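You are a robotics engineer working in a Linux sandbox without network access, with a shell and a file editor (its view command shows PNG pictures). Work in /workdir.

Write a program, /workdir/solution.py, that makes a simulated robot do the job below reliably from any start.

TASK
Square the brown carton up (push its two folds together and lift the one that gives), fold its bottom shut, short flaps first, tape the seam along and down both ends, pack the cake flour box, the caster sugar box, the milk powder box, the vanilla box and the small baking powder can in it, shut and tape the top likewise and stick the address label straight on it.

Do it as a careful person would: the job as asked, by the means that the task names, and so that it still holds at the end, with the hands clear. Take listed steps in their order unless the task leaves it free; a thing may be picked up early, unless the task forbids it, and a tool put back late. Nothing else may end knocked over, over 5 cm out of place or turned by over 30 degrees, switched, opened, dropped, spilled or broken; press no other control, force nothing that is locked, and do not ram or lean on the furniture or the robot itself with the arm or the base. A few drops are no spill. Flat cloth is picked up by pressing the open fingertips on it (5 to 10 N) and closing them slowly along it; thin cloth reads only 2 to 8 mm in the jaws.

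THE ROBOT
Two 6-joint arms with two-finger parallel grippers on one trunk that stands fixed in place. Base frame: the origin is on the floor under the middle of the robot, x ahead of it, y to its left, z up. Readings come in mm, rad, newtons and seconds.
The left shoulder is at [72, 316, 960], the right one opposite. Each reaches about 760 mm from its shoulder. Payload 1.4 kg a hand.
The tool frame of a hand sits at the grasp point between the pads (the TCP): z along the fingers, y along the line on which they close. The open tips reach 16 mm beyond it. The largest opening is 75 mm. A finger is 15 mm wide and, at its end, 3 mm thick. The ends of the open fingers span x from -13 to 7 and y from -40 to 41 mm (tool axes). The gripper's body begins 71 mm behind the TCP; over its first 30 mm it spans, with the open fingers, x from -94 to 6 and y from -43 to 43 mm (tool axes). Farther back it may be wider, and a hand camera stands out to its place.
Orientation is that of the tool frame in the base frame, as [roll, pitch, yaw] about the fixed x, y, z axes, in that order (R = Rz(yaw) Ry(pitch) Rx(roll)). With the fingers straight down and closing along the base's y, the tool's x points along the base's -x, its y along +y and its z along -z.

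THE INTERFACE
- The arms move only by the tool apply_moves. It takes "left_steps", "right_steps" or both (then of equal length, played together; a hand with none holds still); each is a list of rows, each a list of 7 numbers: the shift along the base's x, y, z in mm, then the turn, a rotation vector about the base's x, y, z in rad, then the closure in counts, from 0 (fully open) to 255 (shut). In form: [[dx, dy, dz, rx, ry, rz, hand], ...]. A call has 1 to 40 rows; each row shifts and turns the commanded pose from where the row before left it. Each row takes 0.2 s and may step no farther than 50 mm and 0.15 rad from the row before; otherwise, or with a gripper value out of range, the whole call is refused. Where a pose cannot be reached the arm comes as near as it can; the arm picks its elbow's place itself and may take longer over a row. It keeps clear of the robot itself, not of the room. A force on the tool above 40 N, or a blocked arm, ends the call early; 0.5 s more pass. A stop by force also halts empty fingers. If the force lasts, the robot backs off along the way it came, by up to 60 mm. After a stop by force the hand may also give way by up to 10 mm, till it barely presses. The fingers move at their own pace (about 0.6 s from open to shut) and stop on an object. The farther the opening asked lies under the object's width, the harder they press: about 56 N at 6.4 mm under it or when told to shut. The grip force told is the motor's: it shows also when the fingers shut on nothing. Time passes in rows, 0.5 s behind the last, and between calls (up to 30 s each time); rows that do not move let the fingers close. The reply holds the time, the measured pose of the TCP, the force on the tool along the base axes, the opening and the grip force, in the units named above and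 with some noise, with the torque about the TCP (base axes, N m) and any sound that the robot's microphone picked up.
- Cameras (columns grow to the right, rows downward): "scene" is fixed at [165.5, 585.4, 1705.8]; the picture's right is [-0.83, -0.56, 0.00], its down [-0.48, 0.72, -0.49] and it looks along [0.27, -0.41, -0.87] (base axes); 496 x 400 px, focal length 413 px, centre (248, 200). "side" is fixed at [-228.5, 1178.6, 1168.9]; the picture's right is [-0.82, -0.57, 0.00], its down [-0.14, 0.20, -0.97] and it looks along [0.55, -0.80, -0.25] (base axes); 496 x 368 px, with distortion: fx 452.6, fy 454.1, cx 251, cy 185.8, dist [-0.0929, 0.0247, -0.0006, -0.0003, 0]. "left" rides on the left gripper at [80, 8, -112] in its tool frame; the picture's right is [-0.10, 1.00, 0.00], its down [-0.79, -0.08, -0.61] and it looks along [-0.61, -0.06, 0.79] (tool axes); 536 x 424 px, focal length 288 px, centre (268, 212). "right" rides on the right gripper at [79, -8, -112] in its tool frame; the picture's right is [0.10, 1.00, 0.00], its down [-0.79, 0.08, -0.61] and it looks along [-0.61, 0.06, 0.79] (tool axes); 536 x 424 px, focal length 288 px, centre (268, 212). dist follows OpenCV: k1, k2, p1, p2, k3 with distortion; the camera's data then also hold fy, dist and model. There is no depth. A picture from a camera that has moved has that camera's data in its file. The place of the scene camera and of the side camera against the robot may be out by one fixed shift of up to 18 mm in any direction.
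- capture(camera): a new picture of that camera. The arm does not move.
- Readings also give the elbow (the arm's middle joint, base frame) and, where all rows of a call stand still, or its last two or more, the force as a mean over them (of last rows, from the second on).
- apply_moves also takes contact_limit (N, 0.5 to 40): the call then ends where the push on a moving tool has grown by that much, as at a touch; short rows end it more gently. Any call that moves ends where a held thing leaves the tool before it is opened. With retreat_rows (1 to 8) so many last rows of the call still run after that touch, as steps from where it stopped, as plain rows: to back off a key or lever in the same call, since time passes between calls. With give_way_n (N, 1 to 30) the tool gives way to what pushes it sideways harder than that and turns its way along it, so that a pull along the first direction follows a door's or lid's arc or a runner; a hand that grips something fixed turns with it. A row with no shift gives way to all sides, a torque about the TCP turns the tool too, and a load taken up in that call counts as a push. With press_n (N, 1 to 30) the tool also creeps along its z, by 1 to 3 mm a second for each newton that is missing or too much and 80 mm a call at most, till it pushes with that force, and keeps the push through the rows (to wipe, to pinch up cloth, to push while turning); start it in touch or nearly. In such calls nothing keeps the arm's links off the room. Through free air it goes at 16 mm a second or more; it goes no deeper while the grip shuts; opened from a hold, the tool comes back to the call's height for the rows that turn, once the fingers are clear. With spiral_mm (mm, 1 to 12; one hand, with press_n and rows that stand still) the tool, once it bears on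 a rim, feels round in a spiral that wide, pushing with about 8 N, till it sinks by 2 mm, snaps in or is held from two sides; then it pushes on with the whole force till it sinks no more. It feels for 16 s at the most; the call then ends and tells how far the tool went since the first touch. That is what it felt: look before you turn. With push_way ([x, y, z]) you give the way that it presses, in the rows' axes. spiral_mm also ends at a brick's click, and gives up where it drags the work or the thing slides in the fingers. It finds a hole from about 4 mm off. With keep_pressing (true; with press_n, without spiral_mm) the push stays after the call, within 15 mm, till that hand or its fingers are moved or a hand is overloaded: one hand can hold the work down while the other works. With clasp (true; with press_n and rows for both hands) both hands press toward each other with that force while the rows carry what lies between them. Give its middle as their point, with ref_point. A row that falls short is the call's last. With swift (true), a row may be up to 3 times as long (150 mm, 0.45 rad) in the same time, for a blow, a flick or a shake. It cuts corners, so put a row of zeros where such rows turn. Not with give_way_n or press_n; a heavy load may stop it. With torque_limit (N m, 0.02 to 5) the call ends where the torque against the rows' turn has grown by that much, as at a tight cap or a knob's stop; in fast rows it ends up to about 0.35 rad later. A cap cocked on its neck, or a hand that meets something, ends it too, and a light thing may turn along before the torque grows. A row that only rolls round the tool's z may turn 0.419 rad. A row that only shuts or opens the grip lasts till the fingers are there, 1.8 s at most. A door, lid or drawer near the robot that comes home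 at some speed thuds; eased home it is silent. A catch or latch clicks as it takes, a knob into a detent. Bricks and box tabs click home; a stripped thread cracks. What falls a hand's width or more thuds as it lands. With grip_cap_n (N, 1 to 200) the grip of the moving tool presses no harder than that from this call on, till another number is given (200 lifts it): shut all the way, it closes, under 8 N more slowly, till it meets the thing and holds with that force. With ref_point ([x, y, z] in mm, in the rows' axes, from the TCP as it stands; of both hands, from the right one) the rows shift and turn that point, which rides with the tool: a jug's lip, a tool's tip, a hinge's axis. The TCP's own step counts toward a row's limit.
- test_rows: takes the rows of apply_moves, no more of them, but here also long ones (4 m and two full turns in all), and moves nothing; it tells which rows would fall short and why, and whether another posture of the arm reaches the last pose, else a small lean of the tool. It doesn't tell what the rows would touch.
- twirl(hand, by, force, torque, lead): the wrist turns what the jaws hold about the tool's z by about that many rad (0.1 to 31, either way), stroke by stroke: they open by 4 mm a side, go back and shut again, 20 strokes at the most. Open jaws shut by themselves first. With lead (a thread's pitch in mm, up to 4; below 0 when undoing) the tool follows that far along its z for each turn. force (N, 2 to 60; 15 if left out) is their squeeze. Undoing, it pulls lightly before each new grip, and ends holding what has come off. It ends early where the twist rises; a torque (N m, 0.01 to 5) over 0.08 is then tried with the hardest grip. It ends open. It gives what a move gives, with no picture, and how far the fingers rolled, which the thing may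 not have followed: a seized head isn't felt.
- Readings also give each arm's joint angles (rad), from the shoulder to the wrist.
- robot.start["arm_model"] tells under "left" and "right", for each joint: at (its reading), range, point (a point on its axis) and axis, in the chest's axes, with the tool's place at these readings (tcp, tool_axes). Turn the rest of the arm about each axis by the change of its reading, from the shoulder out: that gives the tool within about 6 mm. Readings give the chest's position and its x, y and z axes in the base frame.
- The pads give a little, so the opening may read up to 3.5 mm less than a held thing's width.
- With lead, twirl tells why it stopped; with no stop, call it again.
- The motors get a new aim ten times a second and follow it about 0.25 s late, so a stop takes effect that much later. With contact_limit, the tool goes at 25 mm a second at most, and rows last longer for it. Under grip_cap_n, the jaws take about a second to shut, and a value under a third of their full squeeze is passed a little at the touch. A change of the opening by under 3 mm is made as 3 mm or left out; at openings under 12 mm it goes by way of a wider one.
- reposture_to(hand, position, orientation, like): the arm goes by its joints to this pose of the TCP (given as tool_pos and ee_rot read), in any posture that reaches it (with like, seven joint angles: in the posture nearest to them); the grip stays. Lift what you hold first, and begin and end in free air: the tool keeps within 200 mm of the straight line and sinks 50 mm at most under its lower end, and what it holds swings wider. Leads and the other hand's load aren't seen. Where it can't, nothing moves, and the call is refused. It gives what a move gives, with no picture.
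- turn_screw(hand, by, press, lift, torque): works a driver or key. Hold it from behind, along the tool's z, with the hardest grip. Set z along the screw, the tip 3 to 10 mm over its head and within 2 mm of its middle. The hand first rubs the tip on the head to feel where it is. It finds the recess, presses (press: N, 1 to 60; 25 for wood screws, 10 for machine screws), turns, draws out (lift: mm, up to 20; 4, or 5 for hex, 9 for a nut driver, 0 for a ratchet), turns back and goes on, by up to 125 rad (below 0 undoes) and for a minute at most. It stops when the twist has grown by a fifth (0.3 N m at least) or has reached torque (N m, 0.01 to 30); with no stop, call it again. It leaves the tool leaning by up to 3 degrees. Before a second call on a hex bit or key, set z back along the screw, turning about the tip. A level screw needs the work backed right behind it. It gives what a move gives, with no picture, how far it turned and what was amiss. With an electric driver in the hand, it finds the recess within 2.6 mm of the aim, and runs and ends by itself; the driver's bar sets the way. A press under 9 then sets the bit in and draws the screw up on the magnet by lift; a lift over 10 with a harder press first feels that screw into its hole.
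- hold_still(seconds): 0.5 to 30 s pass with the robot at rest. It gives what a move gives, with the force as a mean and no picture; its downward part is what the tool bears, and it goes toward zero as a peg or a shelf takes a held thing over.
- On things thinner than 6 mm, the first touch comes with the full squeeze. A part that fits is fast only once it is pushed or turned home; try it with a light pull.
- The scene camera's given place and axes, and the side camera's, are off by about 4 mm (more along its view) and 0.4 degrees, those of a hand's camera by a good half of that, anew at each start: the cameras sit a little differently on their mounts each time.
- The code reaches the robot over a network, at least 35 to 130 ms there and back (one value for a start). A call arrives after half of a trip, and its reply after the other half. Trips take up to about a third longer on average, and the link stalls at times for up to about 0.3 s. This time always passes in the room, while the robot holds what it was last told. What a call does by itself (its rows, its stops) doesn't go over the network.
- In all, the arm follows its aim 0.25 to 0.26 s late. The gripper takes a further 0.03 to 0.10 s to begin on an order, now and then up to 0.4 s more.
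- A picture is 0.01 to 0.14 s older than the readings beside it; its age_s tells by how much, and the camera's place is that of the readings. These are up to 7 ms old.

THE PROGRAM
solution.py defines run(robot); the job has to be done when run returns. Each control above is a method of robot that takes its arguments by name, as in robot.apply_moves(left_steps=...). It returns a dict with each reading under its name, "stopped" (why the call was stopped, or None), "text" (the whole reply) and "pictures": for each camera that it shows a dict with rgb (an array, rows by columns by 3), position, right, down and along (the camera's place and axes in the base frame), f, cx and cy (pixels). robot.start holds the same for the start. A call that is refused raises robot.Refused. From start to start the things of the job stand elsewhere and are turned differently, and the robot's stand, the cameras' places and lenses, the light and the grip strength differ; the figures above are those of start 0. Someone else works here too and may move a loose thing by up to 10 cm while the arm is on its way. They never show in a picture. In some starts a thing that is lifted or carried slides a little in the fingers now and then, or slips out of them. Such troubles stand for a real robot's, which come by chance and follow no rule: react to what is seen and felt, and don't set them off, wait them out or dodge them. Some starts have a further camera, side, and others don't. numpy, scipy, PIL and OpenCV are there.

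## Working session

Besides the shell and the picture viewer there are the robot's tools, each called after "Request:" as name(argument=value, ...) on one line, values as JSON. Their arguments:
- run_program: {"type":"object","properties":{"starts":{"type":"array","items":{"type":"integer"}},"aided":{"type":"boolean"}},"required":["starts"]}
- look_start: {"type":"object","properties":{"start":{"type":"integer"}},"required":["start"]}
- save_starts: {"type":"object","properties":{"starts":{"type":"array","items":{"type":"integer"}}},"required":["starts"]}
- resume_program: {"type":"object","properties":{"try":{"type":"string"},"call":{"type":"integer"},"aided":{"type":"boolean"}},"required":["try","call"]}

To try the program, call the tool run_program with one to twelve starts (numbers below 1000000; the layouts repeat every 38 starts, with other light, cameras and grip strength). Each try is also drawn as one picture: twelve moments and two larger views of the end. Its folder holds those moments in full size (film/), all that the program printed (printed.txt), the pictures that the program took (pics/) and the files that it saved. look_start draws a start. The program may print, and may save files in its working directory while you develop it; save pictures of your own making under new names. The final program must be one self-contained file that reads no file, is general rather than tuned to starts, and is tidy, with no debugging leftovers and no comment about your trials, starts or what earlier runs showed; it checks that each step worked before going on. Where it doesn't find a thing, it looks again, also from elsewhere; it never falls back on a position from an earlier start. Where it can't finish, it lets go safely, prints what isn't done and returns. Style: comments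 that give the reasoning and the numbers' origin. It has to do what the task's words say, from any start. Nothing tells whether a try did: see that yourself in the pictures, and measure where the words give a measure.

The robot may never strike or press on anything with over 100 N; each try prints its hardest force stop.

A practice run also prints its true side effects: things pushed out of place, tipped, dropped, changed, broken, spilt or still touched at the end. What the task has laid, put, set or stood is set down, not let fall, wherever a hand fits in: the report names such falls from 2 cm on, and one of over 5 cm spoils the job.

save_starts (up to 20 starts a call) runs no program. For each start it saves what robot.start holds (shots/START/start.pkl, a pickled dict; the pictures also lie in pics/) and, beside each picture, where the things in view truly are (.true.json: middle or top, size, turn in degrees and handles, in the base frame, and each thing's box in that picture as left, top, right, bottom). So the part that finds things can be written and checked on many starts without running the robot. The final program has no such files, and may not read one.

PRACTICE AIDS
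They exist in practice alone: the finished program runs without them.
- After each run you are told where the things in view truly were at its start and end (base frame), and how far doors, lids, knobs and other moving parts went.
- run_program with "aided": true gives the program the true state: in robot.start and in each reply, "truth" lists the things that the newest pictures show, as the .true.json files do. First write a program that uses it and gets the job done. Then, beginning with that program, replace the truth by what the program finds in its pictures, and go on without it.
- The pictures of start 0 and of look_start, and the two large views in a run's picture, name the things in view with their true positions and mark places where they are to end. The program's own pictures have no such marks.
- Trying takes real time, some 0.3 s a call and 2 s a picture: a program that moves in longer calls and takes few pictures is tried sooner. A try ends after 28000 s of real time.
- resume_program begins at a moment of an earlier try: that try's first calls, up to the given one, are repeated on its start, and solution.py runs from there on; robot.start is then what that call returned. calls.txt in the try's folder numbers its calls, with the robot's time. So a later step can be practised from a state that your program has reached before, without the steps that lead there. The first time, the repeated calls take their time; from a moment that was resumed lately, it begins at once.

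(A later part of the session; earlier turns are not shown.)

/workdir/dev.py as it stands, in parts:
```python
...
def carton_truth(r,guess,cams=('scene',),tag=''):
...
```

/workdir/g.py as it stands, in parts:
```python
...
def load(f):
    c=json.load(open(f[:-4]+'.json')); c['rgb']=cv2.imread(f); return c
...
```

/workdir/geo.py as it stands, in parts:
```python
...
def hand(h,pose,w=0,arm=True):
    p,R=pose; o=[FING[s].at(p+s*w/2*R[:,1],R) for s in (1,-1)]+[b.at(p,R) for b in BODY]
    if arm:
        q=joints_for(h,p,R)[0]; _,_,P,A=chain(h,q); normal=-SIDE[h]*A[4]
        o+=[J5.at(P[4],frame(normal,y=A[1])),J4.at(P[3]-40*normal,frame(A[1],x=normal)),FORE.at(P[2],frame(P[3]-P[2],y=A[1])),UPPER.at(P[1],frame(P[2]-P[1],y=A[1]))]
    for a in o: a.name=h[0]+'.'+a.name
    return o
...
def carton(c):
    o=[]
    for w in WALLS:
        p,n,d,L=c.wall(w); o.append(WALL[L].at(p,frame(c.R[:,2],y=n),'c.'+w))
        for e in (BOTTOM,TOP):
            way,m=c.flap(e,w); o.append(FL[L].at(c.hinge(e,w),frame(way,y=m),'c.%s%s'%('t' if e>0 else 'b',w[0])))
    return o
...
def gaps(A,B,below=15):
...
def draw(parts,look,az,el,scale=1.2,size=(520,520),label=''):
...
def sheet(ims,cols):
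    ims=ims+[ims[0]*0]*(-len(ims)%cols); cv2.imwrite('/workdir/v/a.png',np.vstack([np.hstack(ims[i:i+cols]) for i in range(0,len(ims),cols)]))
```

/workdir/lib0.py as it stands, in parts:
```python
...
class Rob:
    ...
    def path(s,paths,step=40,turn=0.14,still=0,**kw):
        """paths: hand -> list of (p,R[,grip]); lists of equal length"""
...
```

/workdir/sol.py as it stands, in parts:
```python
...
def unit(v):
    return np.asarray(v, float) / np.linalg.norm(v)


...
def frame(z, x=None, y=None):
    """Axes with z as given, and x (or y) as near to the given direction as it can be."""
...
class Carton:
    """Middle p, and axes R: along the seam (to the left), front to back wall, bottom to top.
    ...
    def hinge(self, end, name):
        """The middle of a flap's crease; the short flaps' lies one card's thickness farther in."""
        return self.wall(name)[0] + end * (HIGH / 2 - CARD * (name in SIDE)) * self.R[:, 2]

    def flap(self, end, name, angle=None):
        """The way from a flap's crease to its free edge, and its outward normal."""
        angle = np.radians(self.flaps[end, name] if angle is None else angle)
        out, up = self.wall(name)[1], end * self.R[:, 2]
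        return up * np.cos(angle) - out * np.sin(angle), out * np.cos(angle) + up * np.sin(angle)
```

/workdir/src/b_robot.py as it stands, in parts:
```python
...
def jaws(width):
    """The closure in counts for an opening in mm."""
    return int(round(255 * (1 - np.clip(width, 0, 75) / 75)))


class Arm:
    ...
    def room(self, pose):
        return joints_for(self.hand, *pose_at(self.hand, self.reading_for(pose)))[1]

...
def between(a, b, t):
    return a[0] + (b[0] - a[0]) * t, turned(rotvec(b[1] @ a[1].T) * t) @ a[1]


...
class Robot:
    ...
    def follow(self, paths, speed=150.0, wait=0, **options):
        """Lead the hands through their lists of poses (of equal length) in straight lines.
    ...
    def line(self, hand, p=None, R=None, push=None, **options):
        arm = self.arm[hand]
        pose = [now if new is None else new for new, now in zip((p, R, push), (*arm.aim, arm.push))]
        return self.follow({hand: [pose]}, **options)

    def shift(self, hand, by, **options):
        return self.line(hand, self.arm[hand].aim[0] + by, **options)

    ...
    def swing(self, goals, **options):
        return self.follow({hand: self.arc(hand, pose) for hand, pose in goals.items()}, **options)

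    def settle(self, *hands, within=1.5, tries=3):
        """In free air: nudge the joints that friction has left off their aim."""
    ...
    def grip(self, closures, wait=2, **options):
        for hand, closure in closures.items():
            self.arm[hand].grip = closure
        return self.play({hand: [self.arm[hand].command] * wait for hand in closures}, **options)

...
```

```bash
cd /workdir && cat src/c_calib.py src/d_carton.py dev.py
```

```text
# ----------------------------------------------------------------------------------------------
# Calibration: the joints' offsets, from how the same spots appear in pictures from many postures.
# ----------------------------------------------------------------------------------------------
def feature_tracks(views):
    """Spots seen in two or more pictures, as lists of (picture number, pixel)."""
    sift, matcher, found = cv2.SIFT_create(1200, contrastThreshold=0.015), cv2.BFMatcher(), []
    for view in views:
        keys, marks = sift.detectAndCompute(cv2.cvtColor(view.rgb, cv2.COLOR_RGB2GRAY), view.free.astype(np.uint8))
        # OpenCV's SIFT reports places a quarter pixel too far right and down.
        found.append((np.array([k.pt for k in keys]).reshape(-1, 2) - 0.25, marks))
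    parent = {}

    def root(item):
        while parent.setdefault(item, item) != item:
            item = parent[item]
        return item

    for i, a in enumerate(views):
        for j, b in enumerate(views[:i]):
            if min(len(found[i][0]), len(found[j][0])) < 12:
                continue
            pairs = np.array([(m.queryIdx, m.trainIdx) for m, second in matcher.knnMatch(found[i][1], found[j][1], k=2)
                              if m.distance < 0.75 * second.distance]).reshape(-1, 2)
            if len(pairs) < 10:
                continue
            flat_a, flat_b = (found[i][0][pairs[:, 0]] - a.centre) / a.f, (found[j][0][pairs[:, 1]] - b.centre) / b.f
            agree = cv2.findEssentialMat(flat_a, flat_b, np.eye(3), cv2.RANSAC, 0.99, 1 / a.f)[1]
            if agree is not None and agree.sum() >= 9:
                for m, n in pairs[agree.ravel() > 0]:
                    parent[root((i, m))] = root((j, n))
    groups = {}
    for item in list(parent):
        groups.setdefault(root(item), []).append(item)
    return [[(i, found[i][0][k]) for i, k in group] for group in groups.values()
            if len({i for i, _ in group}) == len(group)]


def meeting_point(origins, directions):
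    """The point nearest to several rays, and how well they fix it (0: parallel)."""
    d = directions / np.linalg.norm(directions, axis=1, keepdims=True)
    across = np.eye(3) - d[:, :, None] * d[:, None, :]
    total = across.sum(0)
    return np.linalg.solve(total + 1e-9 * np.eye(3), np.einsum("nij,nj->i", across, origins)), np.linalg.eigvalsh(total)[0]


def pixel_slopes(view, points):
    """How pixels move with their points (n, 2, 3) and with a shift and turn of the camera (n, 2, 6)."""
    lever = points - view.p
    local = lever @ view.R
    slope = np.zeros((len(points), 2, 3))
    slope[:, 0, 0] = slope[:, 1, 1] = 1
    slope[:, :, 2] = -local[:, :2] / local[:, 2:]
    slope = (view.f / local[:, 2])[:, None, None] * slope @ view.R.T
    return slope, np.concatenate([-slope, np.cross(slope, lever[:, None, :])], 2)


def camera_slopes(view):
    """How a hand camera shifts and turns with each joint (6, 6), and with its mount (6, 6)."""
    _, R, points, axes = chain(view.hand, view.q)
    return np.hstack([np.cross(axes, view.p - points), axes]).T, np.kron(np.eye(2), R)


# Spread of the unknowns before any picture: joint offsets and play (measured over many postures), the
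# gears' give, and the mount (the stated 2 mm and 0.25 degrees).
OFFSET_SPREAD = np.radians([0.6, 0.6, 0.6, 2.5, 2.5, 2.5])
PLAY_SPREAD = np.radians([0.18, 0.1, 0.1, 0.2, 0.2, 0.2])
ARM_SPREAD = np.r_[OFFSET_SPREAD, 0.5 * GEAR_GIVE, [1.5] * 3, np.radians([0.2] * 3)]


class Calibration:
    """Bundle adjustment over both arms' unknowns (18 each) and each picture's joint play (6)."""

    def __init__(self, arms, views):
        self.arms, self.views = arms, views
        self.values = np.zeros(36 + 6 * len(views))
        self.spread = np.r_[ARM_SPREAD, ARM_SPREAD, np.tile(PLAY_SPREAD, len(views))]
        self.apply()
        points, sightings = [], []
        for track in feature_tracks(views):
            origins = np.array([views[i].p for i, _ in track])
            point, firmness = meeting_point(origins, np.array([views[i].rays(pixel) for i, pixel in track]))
            # Keep what lies on or over the table, seen from two sides, and off by no more than 9 degrees.
            miss = max(np.linalg.norm(views[i].project(point) - pixel) for i, pixel in track)
            if firmness > 0.01 and miss < 45 and 150 < point[0] < 1100 and abs(point[1]) < 800 and 660 < point[2] < 1200:
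                sightings += [(i, len(points), *pixel) for i, pixel in track]
                points.append(point)
        self.points, sightings = np.array(points).reshape(-1, 3), np.array(sightings).reshape(-1, 4)
        self.seen_in, self.seen, self.pixels = sightings[:, 0].astype(int), sightings[:, 1].astype(int), sightings[:, 2:]
        self.miss = np.zeros(len(sightings))

    def apply(self):
        for k, hand in enumerate(SIDE):
            arm, own = self.arms[hand], self.values[18 * k:18 * k + 18]
            arm.offset, arm.give, arm.mount = own[:6].copy(), GEAR_GIVE + own[6:12], own[12:].copy()
        for i, view in enumerate(self.views):
            place(view, self.arms[view.hand], self.values[36 + 6 * i:42 + 6 * i])

    def camera_by_values(self, i):
        view, slopes = self.views[i], np.zeros((6, len(self.values)))
        by_joint, by_mount = camera_slopes(view)
        first = 18 * list(SIDE).index(view.hand)
        slopes[:, first:first + 18] = np.hstack([by_joint, by_joint * view.torque, by_mount])
        slopes[:, 36 + 6 * i:42 + 6 * i] = by_joint
        return slopes

    def step(self, tolerance, more=None):
        """One Gauss-Newton step; sightings off by over tolerance pixels count less and less.

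        more: a further normal matrix and gradient over the cameras' shifts and turns.
        """
        n, m = len(self.views), len(self.points)
        cameras, gradient = np.zeros((6 * n, 6 * n)), np.zeros(6 * n)
        mixed, own, own_gradient = np.zeros((6 * n, m, 3)), np.tile(1e-5 * np.eye(3), (m, 1, 1)), np.zeros((m, 3))
        for i, view in enumerate(self.views):
            mine, block = self.seen_in == i, slice(6 * i, 6 * i + 6)
            which = self.seen[mine]
            error = view.project(self.points[which]) - self.pixels[mine]
            self.miss[mine] = np.linalg.norm(error, axis=1)
            # A feature's place is good to about 0.4 pixels.
            weight = 1 / (0.4 * np.sqrt(1 + (self.miss[mine] / tolerance) ** 2))
            by_point, by_camera = (s * weight[:, None, None] for s in pixel_slopes(view, self.points[which]))
            error = error * weight[:, None]
            cameras[block, block] = np.einsum("nki,nkj->ij", by_camera, by_camera)
            gradient[block] = np.einsum("nki,nk->i", by_camera, error)
            mixed[block, which] = np.einsum("nki,nkj->inj", by_camera, by_point)
            own[which] += np.einsum("nki,nkj->nij", by_point, by_point)
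            own_gradient[which] += np.einsum("nki,nk->ni", by_point, error)
        inverse = np.linalg.inv(own)
        reduced = np.einsum("cmi,mij->cmj", mixed, inverse).reshape(6 * n, -1)
        cameras -= reduced @ mixed.reshape(6 * n, -1).T
        gradient -= reduced @ own_gradient.ravel()
        if more is not None:
            cameras, gradient = cameras + more[0], gradient + more[1]
        slopes = np.vstack([self.camera_by_values(i) for i in range(n)]) * self.spread
        normal = slopes.T @ cameras @ slopes + np.eye(len(self.values))
        change = -np.linalg.solve(normal, slopes.T @ gradient + self.values / self.spread)
        self.values += change * self.spread
        self.points -= np.einsum("mij,mj->mi", inverse, own_gradient + np.einsum("cmi,c->mi", mixed, slopes @ change))
        self.apply()
        self.covariance = np.linalg.inv(normal) * np.outer(self.spread, self.spread)

    def solve(self):
        for k in range(22):
            self.step(max(0.6, 20 * 0.8 ** k))
        return [int(np.sum((self.miss < 1.5) & np.isin(self.seen_in, [i for i, v in enumerate(self.views) if v.hand == hand])))
                for hand in SIDE]


def pointing(tilt, toward=0.0, roll=0.0):
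    """Tool axes with the fingers raised by tilt degrees from straight down, toward that azimuth."""
    return rot(Z, toward) @ rot(Y, -tilt) @ frame(-Z, x=-X) @ rot(Z, roll)


# Postures of the left arm for the survey (the right one mirrors them): place, tilt, azimuth, roll.
# They keep 200 mm over the table, short of the leaflet, and turn every wrist joint both ways.
SURVEY = [((230, 420, 1080), 18, 5, 0), ((350, 400, 1000), 8, 0, -40), ((340, 400, 1020), 45, -55, -25),
          ((330, 230, 1000), 55, -20, 45), ((290, 150, 1090), 22, -20, 0), ((370, 190, 1000), 22, -10, 65),
          ((380, 220, 980), 50, 5, -60), ((270, 300, 1100), 35, 20, -20)]


def survey_pose(hand, place, tilt, toward, roll):
    s = SIDE[hand]
    return vec(*place) * [1, s, 1], pointing(tilt, s * toward, s * roll)


def survey(robot):
    """Look over the table from all survey postures and calibrate the arms from the pictures."""
    views = []
    for posture in SURVEY:
        robot.swing({hand: survey_pose(hand, *posture) for hand in SIDE}, speed=160, wait=2)
        views += [robot.look(hand) for hand in SIDE]
    calibration = Calibration(robot.arm, views)
    calibration.solve()
    for arm in robot.arm.values():
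        arm.aim = arm.pose()
    return calibration
# ----------------------------------------------------------------------------------------------
# The carton: four walls round a parallelogram, and eight flaps. Sizes as measured in pictures.
# ----------------------------------------------------------------------------------------------
LONG, WIDE, HIGH, FLAP, CARD = 220.0, 150.0, 101.0, 75.0, 3.5
BOTTOM, TOP = -1, 1
FRONT, BACK = "front", "back"
WALLS = (FRONT, RIGHT, BACK, LEFT)


class Carton:
    """Middle p, and axes R: along the seam (to the left), front to back wall, bottom to top.

    skew is the angle by which the end walls have risen from flat (90 degrees: square), and flaps
    holds how far each (end, wall) flap is folded in (90 degrees: shut).
    """

    def __init__(self, p, R, skew=90.0, flaps=None):
        self.p, self.R, self.skew = p, R, skew
        self.flaps = dict(flaps or {(end, wall): 0.0 for end in (BOTTOM, TOP) for wall in WALLS})

    def wall(self, name):
        """The middle of a wall's inner face, its outward normal, its direction and its width."""
        along, across, up = self.R.T
        rising = across * np.sin(np.radians(self.skew)) - along * np.cos(np.radians(self.skew))
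        if name in SIDE:
            return self.p + SIDE[name] * LONG / 2 * along, SIDE[name] * cross(rising, up), rising, WIDE
        s = 1 if name == BACK else -1
        return self.p + s * WIDE / 2 * rising, s * across, along, LONG

    def hinge(self, end, name):
        """The middle of a flap's crease; the short flaps' lies one card's thickness farther in."""
        return self.wall(name)[0] + end * (HIGH / 2 - CARD * (name in SIDE)) * self.R[:, 2]

    def flap(self, end, name, angle=None):
        """The way from a flap's crease to its free edge, and its outward normal."""
        angle = np.radians(self.flaps[end, name] if angle is None else angle)
        out, up = self.wall(name)[1], end * self.R[:, 2]
        return up * np.cos(angle) - out * np.sin(angle), out * np.cos(angle) + up * np.sin(angle)
import sys,pickle,os,glob,time,copy
import numpy as np
np.set_printoptions(precision=1,suppress=True,linewidth=170)
import sol
from sol import *
KNOWN=('clock','left_','right_','chest','left joints allow','right joints allow')
class Link:
    def __init__(s,robot,n=0): s.r=robot; s.start=robot.start; s.n=n; s.truth={}; s.clock=robot.start.get('clock',0)
    def __getattr__(s,name):
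        f=getattr(s.r,name)
        def call(**kw):
            r=f(**kw); s.n+=1; s.clock=r.get('clock',s.clock)
            if r.get('truth'): s.truth={t['name']:t for t in r['truth']}
            if name!='capture':
                x=[l for l in r['text'].split('\n') if not l.startswith(KNOWN)]
                if x: print('   !',s.n,name,' | '.join(x)[:230])
            return r
        return call
def begin(robot,frm=None,tag=None):
    sys.stdout=open('log.txt','w',buffering=1)
    if frm is None:
        r=Robot(Link(robot)); return r,{}
    d=sorted(glob.glob(f'/workdir/runs/{frm}*'))[-1]
    n,arms,st=pickle.load(open(f'{d}/ck_{tag}.pkl','rb'))
    L=Link(robot,n); r=Robot.__new__(Robot); r.link=L; r.arm=arms; r.reading=robot.start
    for h,a in arms.items():
        for k,val in Arm(h,pickle.load(open('/workdir/shots/0/start.pkl','rb'))).__dict__.items(): a.__dict__.setdefault(k,val)
        if isinstance(a.push,tuple): a.push,a.touch=a.push
        if h+'_tool_pos' in robot.start:
            old=a.read_pose[0]; a.read(robot.start)
            if np.linalg.norm(old-a.read_pose[0])>2: print('RESUME MISMATCH',h,old,a.read_pose[0])
            assert np.linalg.norm(old-a.read_pose[0])<8
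    return r,st
def ck(r,tag,st=None):
    r.grip({h:a.grip for h,a in r.arm.items()},wait=1)
    pickle.dump((r.link.n,r.arm,st or {}),open(f'ck_{tag}.pkl','wb')); print('== CK',tag,'call',r.link.n,'t',r.link.clock)
def show(r,h,tag=''):
    a=r.arm[h]; p,R=a.pose()
    print(f"{tag} {h[0]} p={p} err={p-a.aim[0]} rot={np.degrees(rotvec(R@a.aim[1].T))} F={a.force} w={a.width}")
def state(r,tag='',cams=('scene',)):
    T={}
    for c in cams: r.link.capture(camera=c); T.update(r.link.truth)
    c=T.get('brown carton',{}); ins=T.get('brown carton inside',{})
    print(tag,f'#{r.link.n} carton',c.get('centre'),c.get('yaw'),c.get('tilt'),'in',ins.get('top'),' '.join(''.join(w[0] for w in n.split()[2:])+'=%g'%t['now'] for n,t in sorted(T.items()) if 'now' in t))
    return T

_look=Robot.look
def look(self,hand,*a,**k):
    v=_look(self,hand,*a,**k); v.truth=dict(getattr(self.link,'truth',{})); v.tool=self.arm[hand].pose(); v.n=getattr(self.link,'n',0)
    pickle.dump(v,open(f'view_{v.n:04d}.pkl','wb')); return v
Robot.look=look

_send=Robot.send
def send(self,rows,**k):
    ok=_send(self,rows,**k)
    with open('lag.pkl','ab') as f:
        for h in rows:
            a=self.arm[h]; pickle.dump((h,a.q,joints_for(h,*a.command)[0],a.force,a.twist),f)
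    return ok
Robot.send=send

def wall(T):
    for n in ('left wall','right wall'):
        if 'brown carton '+n in T: return T['brown carton '+n]['now']
    if 'brown carton back wall' in T: return 180-T['brown carton back wall']['now']
def peek(r,cams=('scene',)):
    T={}
    for c in cams: r.link.capture(camera=c); T.update(r.link.truth)
    return T

SHIFT=vec(16,11,0)
def carton_truth(r,guess,cams=('scene',),tag=''):
    T=peek(r,cams); obs=[]
    c=copy.deepcopy(guess); w=wall(T)
    if w is not None: c.skew=w
    for n,t in T.items():
        k=n.split()
        if n.endswith('flap'): key=(TOP if k[3]=='top' else BOTTOM,k[2]); c.flaps[key]=t['now']; obs.append((key,vec(*t['pivot'])-SHIFT))
    def res(x):
        d=Carton(x[:3],turned(x[3:6])@guess.R,c.skew); o=[d.hinge(*k)+1.75*d.wall(k[1])[1]-p for k,p in obs]
        f=d.wall(FRONT)[0]-1.75*d.R[:,1]
        if 'brown carton' in T: o.append(f-vec(*T['brown carton']['centre'])+SHIFT)
        if 'brown carton inside' in T: o.append(f+76.5*d.R[:,1]-44.5*d.R[:,2]-vec(*T['brown carton inside']['top'])+SHIFT)
        return np.r_[np.ravel(o),x[3:6]*.5]
    s=least_squares(res,np.r_[guess.p,0,0,0]); c.p,c.R=s.x[:3],turned(s.x[3:6])@guess.R
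    print(tag,f'#{r.link.n} p',c.p,'along az %.0f el %.0f'%(np.degrees(np.arctan2(c.R[1,0],c.R[0,0])),np.degrees(np.arcsin(c.R[2,0]))),'top pitch %.0f'%np.degrees(np.arctan2(c.R[2,2],c.R[:,2]@cross(c.R[:,0],Z))),'skew',c.skew if w is not None else '?',' '.join(f"{'t' if k[0]>0 else 'b'}{k[1][0]}={c.flaps[k]:.0f}" for k,_ in obs if abs(c.flaps[k])>1),'res %.1f/%d'%(np.abs(s.fun).max(),len(obs)))
    return c
```

```bash
cd /workdir && cat ex.py geo.py mock.py solution.py
```

```text
from dev import *
def square(r,C,u,along=-25,wr=7):
    v=cross(Z,u); C=C+along*u; A=C+110*v; Cc=C-260*v; yaw=np.degrees(np.arctan2(u[1],u[0]))
    R={h:rot(u,-s*35)@pointing(33,yaw,0) for h,s in SIDE.items()}
    w={LEFT:0,RIGHT:wr}
    tip={h:vec(7,-s*(3+w[h]/2),16) for h,s in SIDE.items()}
    hz={h:(w[h]+6)*np.sin(np.radians(35)) for h in SIDE}
    at=lambda h,p:(p-R[h]@tip[h],R[h])
    now=lambda h:r.arm[h].point(tip[h])
    def go(a,b,**k): r.follow({LEFT:[at(LEFT,a)],RIGHT:[at(RIGHT,b)]},**k)
    def push(F,d=v):
        for h,s in SIDE.items(): r.arm[h].push,r.arm[h].touch=-s*F*d,tip[h]
    def tell(t): print(t,now(LEFT),now(RIGHT),'d',round(np.linalg.norm(now(LEFT)-now(RIGHT)),1),'F',r.arm[RIGHT].force,'wall',wall(peek(r)))
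    for h in SIDE: r.arm[h].grip=jaws(w[h])
    a,c=A+hz[LEFT]*Z,Cc+hz[RIGHT]*Z
    r.swing({LEFT:at(LEFT,a+9*v+90*Z),RIGHT:at(RIGHT,c-14*v+90*Z)})
    go(a+9*v+18*Z,c-14*v+18*Z,speed=80,wait=1); r.settle(*SIDE,tries=2)
    go(a+9*v-4*Z,c-14*v-4*Z,speed=40,wait=1); tell('touch')
    a=now(LEFT); c[2]=now(RIGHT)[2]; span=lambda:np.linalg.norm(now(LEFT)-now(RIGHT))
    r.line(RIGHT,*at(RIGHT,c-14*v+2*Z),speed=30,wait=1); r.settle(RIGHT,within=1,tries=2); tell('hover')
    c=c+v*((a-c)@v-370)
    for k in range(3):
        r.line(RIGHT,*at(RIGHT,c+8*v+(2+2*k)*Z),speed=30,wait=1); tell('meet')
        if span()<374: break
    a,z=now(LEFT),c[2]; c=now(RIGHT); c[2]=z
    push(4); go(a-3*Z,c-3*Z,wait=1); tell('push')
    assert 365<span()<375
    push(9); go(a-3*Z,c-2*Z,wait=1); tell('push')
    assert 365<span()<375
    span0=span(); a,c=now(LEFT),now(RIGHT); v=unit((a-c)*[1,1,0]); B=c+150*v-5.2*Z
    def corner(t): t=np.radians(t); return B+150*(-v*np.cos(t)+Z*np.sin(t))
    last=2
    for th,F in ((4,15),(9,20),(24,16),(45,6),(70,3),(100,3)):
        push(F,unit(a-corner(th)))
        ts=np.linspace(last,th,2+int((th-last)/12))[1:]; last=th
        r.follow({LEFT:[at(LEFT,a-2*Z)]*len(ts),RIGHT:[at(RIGHT,corner(t)) for t in ts]},speed=60,wait=1); tell('th%d'%th)
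        if th<=24: assert span()>span0-20
        if th==24: assert span()<span0-4
    return dict(a=a,B=B,v=v,u=cross(v,Z),R=R,tip=tip)

def gun_truth(r,cams=('scene','right')):
    g=peek(r,cams)['red tape gun']; return vec(*g['centre']),rot(Z,g['yaw'])
def grasp_pose(G,flip,beta=0,ga=-72):
    o,Rg=G; a,b,c=Rg.T
    return o+Rg@vec(ga,-17,0),frame(-c*np.cos(np.radians(beta))+a*np.sin(np.radians(beta)),y=-b if flip else b)
def take(r,P,w=50):
    r.arm[RIGHT].grip=jaws(w)
    r.swing({RIGHT:(P[0]+90*Z,P[1])},speed=220); r.line(RIGHT,P[0]+30*Z,wait=1); r.settle(RIGHT,tries=2)
    r.line(RIGHT,P[0],speed=80,wait=1); r.grip({RIGHT:SHUT},wait=5); show(r,RIGHT,'gripped')
def pivot(G,deg):
    o,Rg=G; c=o+Rg@vec(34,7.5,0); Q=rot(Z,deg); return c+Q@(o-c),Q@Rg
def regrasp(r):
    G=gun_truth(r); take(r,grasp_pose(G,0,10))
    turn=next(d for d in range(-30,-90,-2) if r.arm[RIGHT].room(grasp_pose(pivot(G,d),1))>.1); print('turn',turn)
    r.follow({RIGHT:[grasp_pose(pivot(G,d),0,10) for d in np.linspace(0,turn,8)[1:]]},speed=100,wait=1); show(r,RIGHT,'pivoted')
    r.grip({RIGHT:jaws(50)}); r.shift(RIGHT,90*Z)
    G2=gun_truth(r); print(G2[0],pivot(G,turn)[0],np.degrees(rotvec(G2[1])))
    P=grasp_pose(G2,1); take(r,P)
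    p,R=r.arm[RIGHT].pose(); G2=gun_truth(r,('scene',))
    return R.T@(G2[0]-p),R.T@G2[1]
SH=vec(16,11,0)
def gun_tool(hold,roller,az,psi):
    t=rot(Z,az)@X; a=-Z*np.cos(np.radians(psi))-t*np.sin(np.radians(psi)); b=-t*np.cos(np.radians(psi))+Z*np.sin(np.radians(psi))
    Rg=np.column_stack([a,b,cross(a,b)]); R=Rg@hold[1].T
    return roller-Rg@vec(141,-50,0)-R@hold[0],R
def leaning(h,along,lean,tilt):
    u=cross(along,Z); yaw=np.degrees(np.arctan2(u[1],u[0]))
    return rot(along,-tilt)@rot(u,-SIDE[h]*lean)@pointing(0,yaw)
def tip_at(p,R,tip=vec(-3,0,16)): return p-R@tip,R
def overfold(r,c,goal=138):
    v=c.R[:,0]*[1,1,0]; v=unit(v); B=c.wall(FRONT)[0]-110*v; B[2]=743.5
    top=lambda t:B+150*(-v*np.cos(np.radians(t))+Z*np.sin(np.radians(t)))+3.5*Z+70*v
    R=leaning(LEFT,v,18,12); L=r.arm[LEFT]; tip=vec(7,3,16)
    L.push=0*Z; p,R0=L.aim
    r.follow({LEFT:[(p+20*v+10*Z,R0),(p+70*v+170*Z,R0),tip_at(top(c.skew)+30*Z,R,tip)]},wait=1); r.settle(LEFT,tries=1)
    r.line(LEFT,*tip_at(top(c.skew)-6*Z,R,tip),speed=50,wait=1); c=carton_truth(r,c,tag='on top'); print(L.point(tip),top(c.skew),L.force)
    r.arm[RIGHT].push=0*Z; r.follow({RIGHT:[(r.arm[RIGHT].aim[0]+d,r.arm[RIGHT].aim[1]) for d in (-25*v,-70*v+40*Z)]}); c=carton_truth(r,c,tag='right off')
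    last=c.skew
    for th,dz in ((115,-6),(goal,-5),(115,-3),(95,0)):
        r.follow({LEFT:[tip_at(top(t)+dz*Z,R,tip) for t in np.linspace(last,th,4)[1:]]},speed=70,wait=1); last=th
        c=carton_truth(r,c,tag='th%d'%th); print(L.point(tip),L.force)
    r.shift(LEFT,40*Z,wait=2); return carton_truth(r,c,tag='free')
CT={h:vec(-3,-SIDE[h]*3,16) for h in SIDE}
def clasp_poses(G,along,tilt,gap,lean=38):
    return {h:tip_at(G+SIDE[h]*(113.5+gap)*along,leaning(h,along,lean,tilt),CT[h]) for h in SIDE}
def both(r,poses,**k): return r.follow({h:[P[h] for P in poses] for h in SIDE},**k)
def tips(r): return [r.arm[h].point(CT[h]) for h in SIDE]
def clasp(r,G,along,tilt,top,F=5):
    for h in SIDE: r.arm[h].grip=SHUT
    r.swing(clasp_poses(G*[1,1,0]+top*Z,along,tilt/2,35),speed=200)
    both(r,[clasp_poses(G,along,tilt,22)],wait=1); r.settle(*SIDE,tries=1)
    both(r,[clasp_poses(G,along,tilt,-8)],speed=40,wait=1); a,b=tips(r); print('meet',a,b,(a-b)@along)
    for h in SIDE: r.arm[h].push=-SIDE[h]*F*along
    both(r,[clasp_poses(G,along,tilt,-4)],speed=40,wait=2); a,b=tips(r); print('clasp',a,b,(a-b)@along,r.arm[LEFT].force,r.arm[RIGHT].force)
def short_flaps(r,c,end,deep,frm=0):
    along=unit(c.R[:,0]*[1,1,0]); near=-cross(along,Z)
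    def P(phi,gap=0):
        o={}
        for h in SIDE:
            way,n=c.flap(end,h,phi); d=c.wall(h)[2]
            p=c.hinge(end,h)+56*way+(3.5+gap)*n+d*np.sign(d@near)*20
            o[h]=tip_at(p,leaning(h,along,np.interp(phi,(0,90,150),(36,24,4)),np.interp(phi,(45,120),(22,10))),CT[h])
        return o
    r.swing(P(frm,22),speed=150); r.settle(*SIDE,tries=1)
    both(r,[P(f) for f in np.linspace(frm,deep,9)],speed=90,wait=2); d=carton_truth(r,c,tag='deep%d'%deep); print(tips(r))
    rest=.62*(deep-11)
    both(r,[P(f) for f in np.linspace(deep,rest,5)[1:]]+[P(rest,30)],speed=90,wait=2); return carton_truth(r,d,tag='rest')
def long_flaps(r,c,end,deep=92,frm=0,steps=(30,60)):
    along=unit(c.R[:,0]*[1,1,0]); out=cross(along,Z)
    near,far=(FRONT,BACK) if c.R[:,1]@out>0 else (BACK,FRONT)
    def P(phi,gap=0):
        o={}
        for h,w,tip,tilt in ((LEFT,near,vec(-13,-3,16),np.interp(phi,(0,90),(38,10))),(RIGHT,far,vec(7,3,16),4)):
            way,n=c.flap(end,w,phi)
            p=c.hinge(end,w)+55*way+(3.5+gap)*n+SIDE[h]*12*along
            o[h]=tip_at(p,leaning(h,along,38 if h==LEFT else np.interp(phi,(0,90),(62,42)),tilt),tip)
        return o
    A=P(frm,20)
    r.swing({h:(p+[0,0,1]*(1015-p)+SIDE[h]*20*along,R) for h,(p,R) in A.items()},speed=150)
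    both(r,[A],wait=1); r.settle(*SIDE,tries=1); last=frm
    for to in (*steps,deep):
        both(r,[P(f) for f in np.linspace(last,to,4)],speed=70,wait=2); last=to; d=carton_truth(r,c,tag='long%d'%to); print(tips(r),r.arm[LEFT].force,r.arm[RIGHT].force)
    rest=.57*(deep-11)
    both(r,[P(f) for f in np.linspace(deep,rest,5)[1:]]+[P(rest,30)],speed=90,wait=2); return carton_truth(r,d,tag='rest')
SOLE=vec(-57,0,-17)
def sole_pose(p,along,h=LEFT,tilt=0):
    way=-SIDE[h]*along; a=np.radians(37)
    return tip_at(p,rot(along,-tilt)@frame(way*np.sin(a)-Z*np.cos(a),x=way),SOLE)
def flap_touch(c,end,w,h,phi,gap=0,off=0,r0=55):
    along=unit(c.R[:,0]*[1,1,0]); out=cross(along,Z); far=c.wall(w)[1]@out>0
    way,n=c.flap(end,w,phi); p=c.hinge(end,w)+r0*way+(3.5+gap)*n+SIDE[h]*off*along
    if far: return tip_at(p,leaning(h,along,np.interp(phi,(0,90),(62,42)),4),vec(7,-SIDE[h]*3,16))
    return tip_at(p,leaning(h,along,35,np.interp(phi,(0,90),(38,10))),vec(-13,-SIDE[h]*3,16))
def lifted(P,z): return P[0]+[0,0,1]*(z-P[0]),P[1]
def cam_pose(c,end,w,h,phi,off,lean,up=0,slope=35):
    along=unit(c.R[:,0]*[1,1,0]); out=cross(along,Z); far=c.wall(w)[1]@out>0; s=SIDE[h]
    A,B=(vec(7,s*3,16),vec(7,s*25,-64)) if far else (vec(-13,s*3,16),vec(-103,s*25,-52))
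    if lean<0: A,B=A*[1,-1,1],B*[1,-1,1]
    e=leaning(h,along,lean,0)@(B-A); now=np.degrees(np.arctan2(e[2],e@out))
    R=leaning(h,along,lean,((180-slope) if far else slope)-now); e=R@(B-A); e=e/np.hypot(e[2],e@out)
    way,n=c.flap(end,w,phi); edge=c.hinge(end,w)+75*way+3.5*n+s*off*along
    flat=e-(e@along)*along
    tip=edge-20*(e@along)*along-20*(flat if flat@n<0 else way)
    return tip_at(tip+up*Z,R,A)
class Long:
    def __init__(s,c,end):
        s.c,s.end=c,end; s.along=unit(c.R[:,0]*[1,1,0]); s.out=cross(s.along,Z); s.top=c.p+50.5*Z
        s.near,s.far=(FRONT,BACK) if c.R[:,1]@s.out>0 else (BACK,FRONT)
    def S(s,dz,d=0): return sole_pose(s.top+24*s.out+dz*Z-d*s.along,s.along,RIGHT,np.interp(dz,(10,100),(0,18)))
    def N(s,phi,up=0,off=82): return cam_pose(s.c,s.end,s.near,LEFT,phi,off,np.interp(phi,(60,90),(48,20)),up,np.interp(phi,(60,90),(35,70)))
    def F(s,phi,up=0,off=50): return cam_pose(s.c,s.end,s.far,RIGHT,phi,off,40,up,np.interp(phi,(50,90),(35,50)))
def long3(r,c,end):
    g=Long(c,end); S,N,F=g.S,g.N,g.F
    def tell(t):
        d=carton_truth(r,c,tag=t); print('   F',r.arm[LEFT].force,r.arm[RIGHT].force,'err',*[a.pose()[0]-a.aim[0] for a in r.arm.values()]); return d
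    r.swing({RIGHT:S(100),LEFT:N(0,35)})
    r.follow({RIGHT:[S(50)],LEFT:[N(0,15)]},wait=1); r.settle(*SIDE,tries=2)
    r.line(RIGHT,*S(-6),speed=60,wait=1); r.arm[RIGHT].touch=SOLE
    r.line(RIGHT,*S(-12),-4.5*Z,speed=60,wait=2); tell('sole')
    r.follow({LEFT:[N(0,-3),(*N(12,-4),-3*Z),N(28,-4)]},speed=50,wait=2); assert tell('near28').flaps[end,g.near]>8
    r.follow({LEFT:[N(f,-3) for f in (40,52)]},speed=60,wait=2); tell('near52')
    r.follow({RIGHT:[(*S(10,10),0*Z),S(60,40),S(100,80)],LEFT:[N(f,-3) for f in (54,64,75)]},speed=80,wait=1); tell('out')
    r.follow({LEFT:[N(85,-3),(*N(90,-4),-10*Z)]},speed=60,wait=2); c=g.c=tell('near90'); assert c.flaps[end,g.near]>70
    r.arm[RIGHT].touch=vec(-3,0,16)
    r.swing({RIGHT:F(0,40)}); r.line(RIGHT,*F(0,15),wait=1); r.settle(RIGHT,tries=1)
    r.follow({RIGHT:[F(0,-3),(*F(12,-4),-3*Z),F(28,-4),F(50,-3)]},speed=60,wait=2); tell('far50')
    r.follow({RIGHT:[F(f,-3) for f in (65,80,92)]},speed=60,wait=2); c=tell('far90'); r.link.capture(camera='side')
    r.follow({RIGHT:[F(80),(*F(60),0*Z),F(45),F(40,35)]},speed=80); r.follow({LEFT:[N(80),(*N(60),0*Z),N(45),N(40,35)]},speed=80,wait=2)
    return tell('rest')
# offline clearance model: convex parts with sample points
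import numpy as np,cv2,itertools
from scipy.spatial import ConvexHull
from sol import *
class Part:
    def __init__(s,name,V,step=9):
        s.name=name; V=np.array(V,float); H=ConvexHull(V); s.V=V; s.F=H.simplices; s.E=np.unique(H.equations.round(5),axis=0); P=[]
        for a,b,c in V[H.simplices]:
            n=int(max(np.linalg.norm(b-a),np.linalg.norm(c-a),np.linalg.norm(c-b))/step)+1
            P+=[a+(b-a)*i/n+(c-a)*j/n for i in range(n+1) for j in range(n+1-i)]
        P=np.array(P); s.P=P[np.unique((P/(step*.6)).round(),axis=0,return_index=True)[1]]; s.P=np.vstack([s.P,V])
    def at(s,p,R,name=None):
        o=Part.__new__(Part); o.name=name or s.name; o.V=s.V@R.T+p; o.P=s.P@R.T+p; o.F=s.F; n=s.E[:,:3]@R.T; o.E=np.c_[n,s.E[:,3]-n@p]
        o.c=(o.V.max(0)+o.V.min(0))/2; o.r=np.linalg.norm(o.V-o.c,axis=1).max(); return o
    def dist(s,P): return (P@s.E[:,:3].T+s.E[:,3]).max(1).min()
def box(name,x,y,z,step=9): return Part(name,list(itertools.product(x,y,z)),step)
def cyl(name,c,r,z,n=12,step=12): return Part(name,[(c[0]+r*np.cos(a),c[1]+r*np.sin(a),h) for a in np.arange(n)*2*np.pi/n for h in z],step)
FING={s:Part('finger',[(x,s*y,16) for x in (-13,7) for y in (0,3)]+[(x,s*y,z) for x in (-103,7) for y in (0,25) for z in (-52,-64)],6) for s in (1,-1)}
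BODY=[box('rail',(-98,4),(-43,43),(-85,-64)),box('block',(-94,-72),(-18,18),(-110,-85)),cyl('motor',(-44,0),29,(-85,-192)),box('bracket',(-14,70),(-5,5),(-127,-118)),box('camera',(66,98),(-22,22),(-140,-106))]
J5=cyl('j5',(0,0),30,(-88,-28)); J4=cyl('j4',(0,0),30,(-34,34)); FORE=cyl('fore',(0,0),28,(0,252),8,25); UPPER=cyl('upper',(0,0),36,(0,264),8,25)
def hand(h,pose,w=0,arm=True):
    p,R=pose; o=[FING[s].at(p+s*w/2*R[:,1],R) for s in (1,-1)]+[b.at(p,R) for b in BODY]
    if arm:
        q=joints_for(h,p,R)[0]; _,_,P,A=chain(h,q); normal=-SIDE[h]*A[4]
        o+=[J5.at(P[4],frame(normal,y=A[1])),J4.at(P[3]-40*normal,frame(A[1],x=normal)),FORE.at(P[2],frame(P[3]-P[2],y=A[1])),UPPER.at(P[1],frame(P[2]-P[1],y=A[1]))]
    for a in o: a.name=h[0]+'.'+a.name
    return o
GUN=[box('handle',(-153,-28),(-28,-6),(-14,14)),cyl('roll',(34,7.5),55,(-26,32),16),cyl('roller',(141,-50),12.5,(-26,26),12,6),Part('plate',[(a,b,c) for a,b in ((-28,-28),(-28,-6),(150,-55),(140,-20),(60,30)) for c in (-29,-26)]),box('blade',(120,135),(-27,-23),(-26,26),6)]
def gun(o,Rg): return [g.at(o,Rg,'g.'+g.name) for g in GUN]
WALL={LONG:box('w',(-110,110),(0,3.5),(-50.5,50.5),14),WIDE:box('w',(-75,75),(0,3.5),(-50.5,47),14)}
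FL={LONG:box('f',(-109,109),(0,3.5),(0,75),10),WIDE:box('f',(-71.5,71.5),(0,3.5),(0,75),10)}
def carton(c):
    o=[]
    for w in WALLS:
        p,n,d,L=c.wall(w); o.append(WALL[L].at(p,frame(c.R[:,2],y=n),'c.'+w))
        for e in (BOTTOM,TOP):
            way,m=c.flap(e,w); o.append(FL[L].at(c.hinge(e,w),frame(way,y=m),'c.%s%s'%('t' if e>0 else 'b',w[0])))
    return o
TABLE=box('table',(200,900),(-800,800),(700,740),2000).at(0*Z,np.eye(3)); BEAM=box('beam',(-100,168),(-420,420),(798,863),2000).at(0*Z,np.eye(3)); MAST=cyl('mast',(0,0),30,(860,1700),8,2000).at(0*Z,np.eye(3))
def gaps(A,B,below=15):
    o={}
    for a in A:
        for b in B:
            if np.linalg.norm(a.c-b.c)-a.r-b.r>below: continue
            d=b.dist(a.P)
            if d<below and len(b.P)>60: d=min(max(d,-50),max(a.dist(b.P),d-6))
            if d<below: o[a.name+'|'+b.name]=min(round(d),o.get(a.name+'|'+b.name,99))
    return dict(sorted(o.items(),key=lambda t:t[1]))
def draw(parts,look,az,el,scale=1.2,size=(520,520),label=''):
    d=-(rot(Z,az)@rot(Y,-el)@X); r=unit(cross(d,Z)) if el<89 else rot(Z,az)@Y; dn=cross(d,r); M=np.array([r,dn,d]); T=[]
    col={'l':(200,120,90),'r':(90,170,90),'c':(90,150,200),'g':(40,90,240)}
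    for p in parts:
        V=(p.V-look)@M.T
        for f in p.F:
            t=V[f]; n=cross(t[1]-t[0],t[2]-t[0]); n/=np.linalg.norm(n)+1e-9
            T.append((t,np.array(col.get(p.name[0] if p.name[1:2]=='.' else '',(170,170,170)))*(.45+.55*abs(n@unit([.3,.5,.8])))))
    im=np.full((size[1],size[0],3),255,np.uint8); zb=np.full(im.shape[:2],1e9)
    for t,c in T:
        u=t[:,:2]*scale+np.array(size)/2; lo=np.maximum(u.min(0).astype(int),0); hi=np.minimum(u.max(0).astype(int)+2,size)
        A=np.c_[u,np.ones(3)]
        if (hi<=lo).any() or abs(np.linalg.det(A))<1e-3: continue
        gx,gy=np.meshgrid(np.arange(lo[0],hi[0]),np.arange(lo[1],hi[1])); w=np.stack([gx,gy,np.ones_like(gx)],-1)@np.linalg.inv(A); z=w@t[:,2]
        s=(slice(lo[1],hi[1]),slice(lo[0],hi[0])); m=(w.min(-1)>=-1e-6)&(z<zb[s]); zb[s][m]=z[m]; im[s][m]=c
    cv2.putText(im,label,(5,18),0,.55,(0,0,0)); return im
def sheet(ims,cols):
    ims=ims+[ims[0]*0]*(-len(ims)%cols); cv2.imwrite('/workdir/v/a.png',np.vstack([np.hstack(ims[i:i+cols]) for i in range(0,len(ims),cols)]))
# dry run of solution.py: the arms go exactly where they are aimed; catches reach and python errors
import sys,os,pickle,runpy,traceback
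sys.path.insert(0,'/workdir')
import dev,sol,numpy as np
from sol import *
st=pickle.load(open('/workdir/shots/36/start.pkl','rb'))
import truth; TR=list(truth.truth(36).values())
class Fake:
    start={k:v for k,v in st.items() if not k.endswith('tool_pos')}
    def capture(s,camera): return dict(st,truth=TR,text='')
def send(self,rows,**k):
    for h in rows:
        a=self.arm[h]; a.q=a.reading_for(a.aim); a.read_pose=pose_at(h,a.q); a.width=75*(1-a.grip/255); PATH.append((h,a.aim,a.width))
    return True
PATH=[]
dev.carton_truth=lambda r,g,*a,**k:(print(k.get('tag')),g)[1]
sol.Robot.send=send
os.makedirs('/tmp/mock',exist_ok=True); os.chdir('/tmp/mock'); out=sys.stdout
sys.flags
try: runpy.run_path('/workdir/solution.py')['run'](Fake()); print('MOCK OK',len(PATH),file=out)
except Exception: print(''.join(traceback.format_exc().splitlines(True)[-14:]),file=out)
if len(sys.argv)>1: print(open('log.txt').read(),file=out)
import sys; sys.path.insert(0,'/workdir')
from ex import *
def run(robot):
    r,st=begin(robot,'027','over'); c=st['c']
    along=unit(c.R[:,0]*[1,1,0]); G=c.p-30*c.R[:,2]
    r.shift(RIGHT,60*Z)
    clasp(r,G,along,55,940)
    H=vec(400,30,925); al=rot(Z,115)@X
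    both(r,[clasp_poses(G+30*Z,along,55,-4),clasp_poses(H,along,45,-4)],speed=60,wait=2); H=vec(420,10,925)
    both(r,[clasp_poses(H,unit(along+al),35,-4),clasp_poses(H,al,25,-4)],speed=60,wait=4); c=carton_truth(r,Carton(H,frame(-Z,x=al)),tag='lifted'); print(tips(r))
    H[2]=893
    both(r,[clasp_poses(H,al,25,-4)],speed=25,wait=2); c=carton_truth(r,c,tag='down')
    both(r,[{h:(*P,0*Z) for h,P in clasp_poses(H,al,25,-4).items()}]*2+[clasp_poses(H,al,25,25)],speed=40,wait=2); c=carton_truth(r,c,tag='free')
    r.follow({h:[lifted(a.aim,1020)] for h,a in r.arm.items()})
    c=st['c']=short_flaps(r,c,BOTTOM,135)
    r.follow({h:[lifted(a.aim,1020)] for h,a in r.arm.items()}); ck(r,'short',st)
    c=st['c']=long3(r,c,BOTTOM); ck(r,'long',st)
```

View /workdir/start0/pics/000_scene.png

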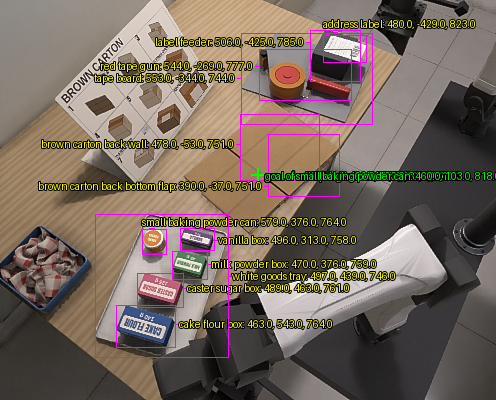

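```bash
cd /workdir && cat >> ex.py <<'EOF'
def pinch_pose(c,key,h,lean,off,depth=16,bend=0):
    way,n=c.flap(*key); s=SIDE[h]; along=c.R[:,0]*np.sign(c.R[1,0])
    p=c.hinge(*key)+(75-depth)*way+1.75*n+off*along
    way=way*np.cos(np.radians(bend))+n*np.sin(np.radians(bend)); l=np.radians(lean)
    return p,frame(-way*np.cos(l)-s*along*np.sin(l),x=s*along*np.cos(l)-way*np.sin(l))
def moved(c,Q,about,by=0*Z): return Carton(about+Q@(c.p-about)+by,Q@c.R,c.skew,c.flaps)
def stand_plan(c,goal,az,h=LEFT,lean=40,off=16,bend=18):
    along=unit(c.R[:,0]*[1,1,0]); key=(BOTTOM,BACK); piv=c.hinge(TOP,FRONT)+75*c.flap(TOP,FRONT)[0]
    al=rot(Z,az)@X; end=Carton(vec(*goal,740+125.5),frame(-Z,x=al),c.skew,c.flaps)
    mid=moved(c,rot(along,50),piv,4*Z); high=moved(end,np.eye(3),0*Z,22*Z)
    cs=[moved(c,rot(along,t),piv) for t in (0,bend/2,bend,35)]+[Carton(*between((mid.p,mid.R),(high.p,high.R),t),c.skew,c.flaps) for t in (0,.33,.67,1)]+[end]
    return cs,[pinch_pose(d,key,h,lean,off,bend=b) for d,b in zip(cs,[bend,bend/2]+[0]*9)]
def stand(r,c,goal,az,h=LEFT,**k):
    cs,P=stand_plan(c,goal,az,h,**k); a=r.arm[h]; back=-c.R[:,2]
    a.grip=jaws(44); r.swing({h:(P[0][0]+45*back+50*Z,P[0][1])}); r.line(h,P[0][0]+42*back,wait=1); r.settle(h,tries=1)
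    r.line(h,*P[0],speed=70,wait=1); carton_truth(r,c,tag='in')
    a.grip=jaws(12); r.line(h,P[0][0]+8*Z,wait=2)
    a.grip=SHUT; r.follow({h:[(P[0][0]+14*Z,P[0][1])]*2+P[1:3]},speed=80,wait=1); carton_truth(r,cs[2],tag='pinched'); print(cs[2].p,a.width)
    r.follow({h:P[3:-1]},speed=100,wait=2); carton_truth(r,cs[-2],tag='high'); print(cs[-2].p,a.width)
    r.line(h,*P[-1],speed=40,wait=1); carton_truth(r,cs[-1],tag='down')
    r.grip({h:jaws(40)},wait=3); r.shift(h,50*Z); return carton_truth(r,cs[-1],tag='free')
EOF
cat > /tmp/t.py <<'EOF'
import sys; sys.path.insert(0,'/workdir')
from ex import *; import geo
n,arms,st=pickle.load(open('/workdir/runs/027_start36/ck_over.pkl','rb')); c=st['c']; print(c.p,c.R,c.skew,c.flaps); print([a.aim[0] for a in arms.values()])
for lean in (30,40,50):
  for bend in (12,18,24):
    cs,P=stand_plan(c,(420,10),115,lean=lean,bend=bend); print(lean,bend,np.round([arms[LEFT].room(p) for p in [(P[0][0]-42*c.R[:,2],P[0][1])]+P],2).tolist())
cs,P=stand_plan(c,(420,10),115); ims=[]
for i in (0,2,4,8):
    H=geo.hand(LEFT,P[i],44 if i==0 else 3.5); C=geo.carton(cs[i]); print(i,geo.gaps(H,C+[geo.BEAM,geo.MAST]))
    ims.append(geo.draw(H+C+[geo.BEAM],vec(330,100,900),-100,20,.8))
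geo.sheet(ims,2)
EOF
python3 /tmp/t.py
```

```text
[401.9  78.  816.7] [[-0.  0.  1.]
 [ 1. -0.  0.]
 [ 0.  1. -0.]] 77.5 {(-1, 'front'): 0.0, (-1, 'right'): -0.0, (-1, 'back'): 0.0, (-1, 'left'): 0.0, (1, 'front'): 0.0, (1, 'right'): -0.0, (1, 'back'): 0.0, (1, 'left'): 0.0}
[array([406.9,  66.7, 953.7]), array([398.6, -65.5, 938. ])]Traceback (most recent call last):
  File "/tmp/t.py", line 6, in <module>
    cs,P=stand_plan(c,(420,10),115,lean=lean,bend=bend); print(lean,bend,np.round([arms[LEFT].room(p) for p in [(P[0][0]-42*c.R[:,2],P[0][1])]+P],2).tolist())
                                                                                   ~~~~~~~~~~~~~~~^^^
  File "/workdir/sol.py", line 217, in room
    return joints_for(self.hand, *pose_at(self.hand, self.reading_for(pose)))[1]
                                                     ~~~~~~~~~~~~~~~~^^^^^^
  File "/workdir/sol.py", line 214, in reading_for
    return q - self.true_minus_read(q)
               ~~~~~~~~~~~~~~~~~~~~^^^
  File "/workdir/sol.py", line 201, in true_minus_read
    return self.offset + self.give * (own_weight(self.hand, q) + self.load_torque(q))
                                                                 ~~~~~~~~~~~~~~~~^^^
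  File "/workdir/sol.py", line 198, in load_torque
    return torques(self.hand, q, -self.load[0] * Z, self.load[1]) - torques(self.hand, q, self.push, self.touch)
                                                                                                     ^^^^^^^^^^
AttributeError: 'Arm' object has no attribute 'touch'
```

View /workdir/v/a.png

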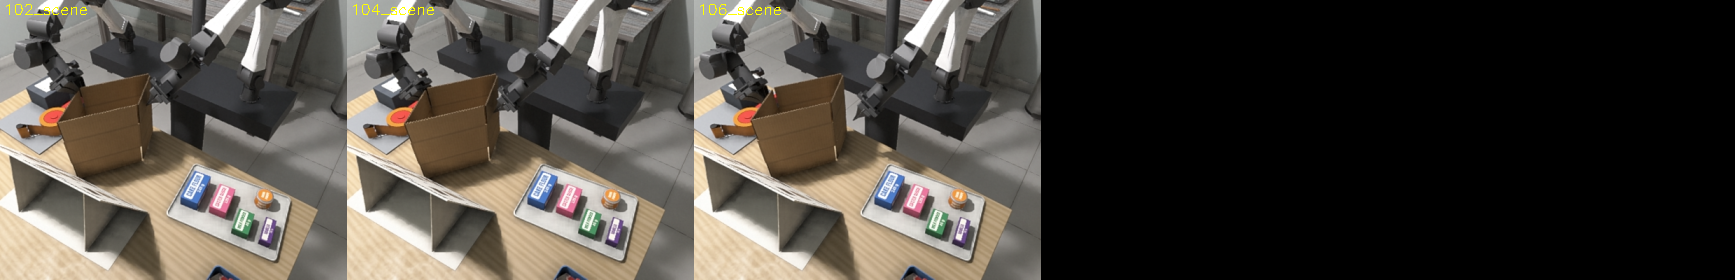

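```bash
cd /workdir && sed -i 's/arms\[LEFT\].room(p)/joints_for(LEFT,*p)[1]/' /tmp/t.py && python3 /tmp/t.py
```

```text
[401.9  78.  816.7] [[-0.  0.  1.]
 [ 1. -0.  0.]
 [ 0.  1. -0.]] 77.5 {(-1, 'front'): 0.0, (-1, 'right'): -0.0, (-1, 'back'): 0.0, (-1, 'left'): 0.0, (1, 'front'): 0.0, (1, 'right'): -0.0, (1, 'back'): 0.0, (1, 'left'): 0.0}
[array([406.9,  66.7, 953.7]), array([398.6, -65.5, 938. ])]
30 12 [-0.01, -0.07, 0.12, 0.16, 0.75, 0.9, 0.82, 0.42, 0.15, 0.27]
30 18 [0.08, 0.11, 0.17, 0.27, 0.75, 0.9, 0.82, 0.42, 0.15, 0.27]
30 24 [0.12, 0.14, 0.26, 0.42, 0.75, 0.9, 0.82, 0.42, 0.15, 0.27]
40 12 [-0.36, -0.32, -0.05, 0.08, 0.68, 0.87, 1.02, 0.72, 0.5, 0.62]
40 18 [-0.04, 0.01, 0.08, 0.19, 0.68, 0.87, 1.02, 0.72, 0.5, 0.62]
40 24 [-0.01, 0.04, 0.17, 0.35, 0.68, 0.87, 1.02, 0.72, 0.5, 0.62]
50 12 [-0.74, -0.56, -0.21, 0.02, 0.63, 0.85, 1.0, 1.01, 0.86, 0.98]
50 18 [-0.36, -0.24, 0.02, 0.15, 0.63, 0.85, 1.0, 1.01, 0.86, 0.98]
50 24 [-0.11, -0.04, 0.11, 0.3, 0.63, 0.85, 1.0, 1.01, 0.86, 0.98]
0 {'l.finger|c.bb': 12}
2 {'l.finger|c.bb': 0}
4 {'l.finger|c.bb': 0}
8 {'l.finger|c.bb': 0}
```

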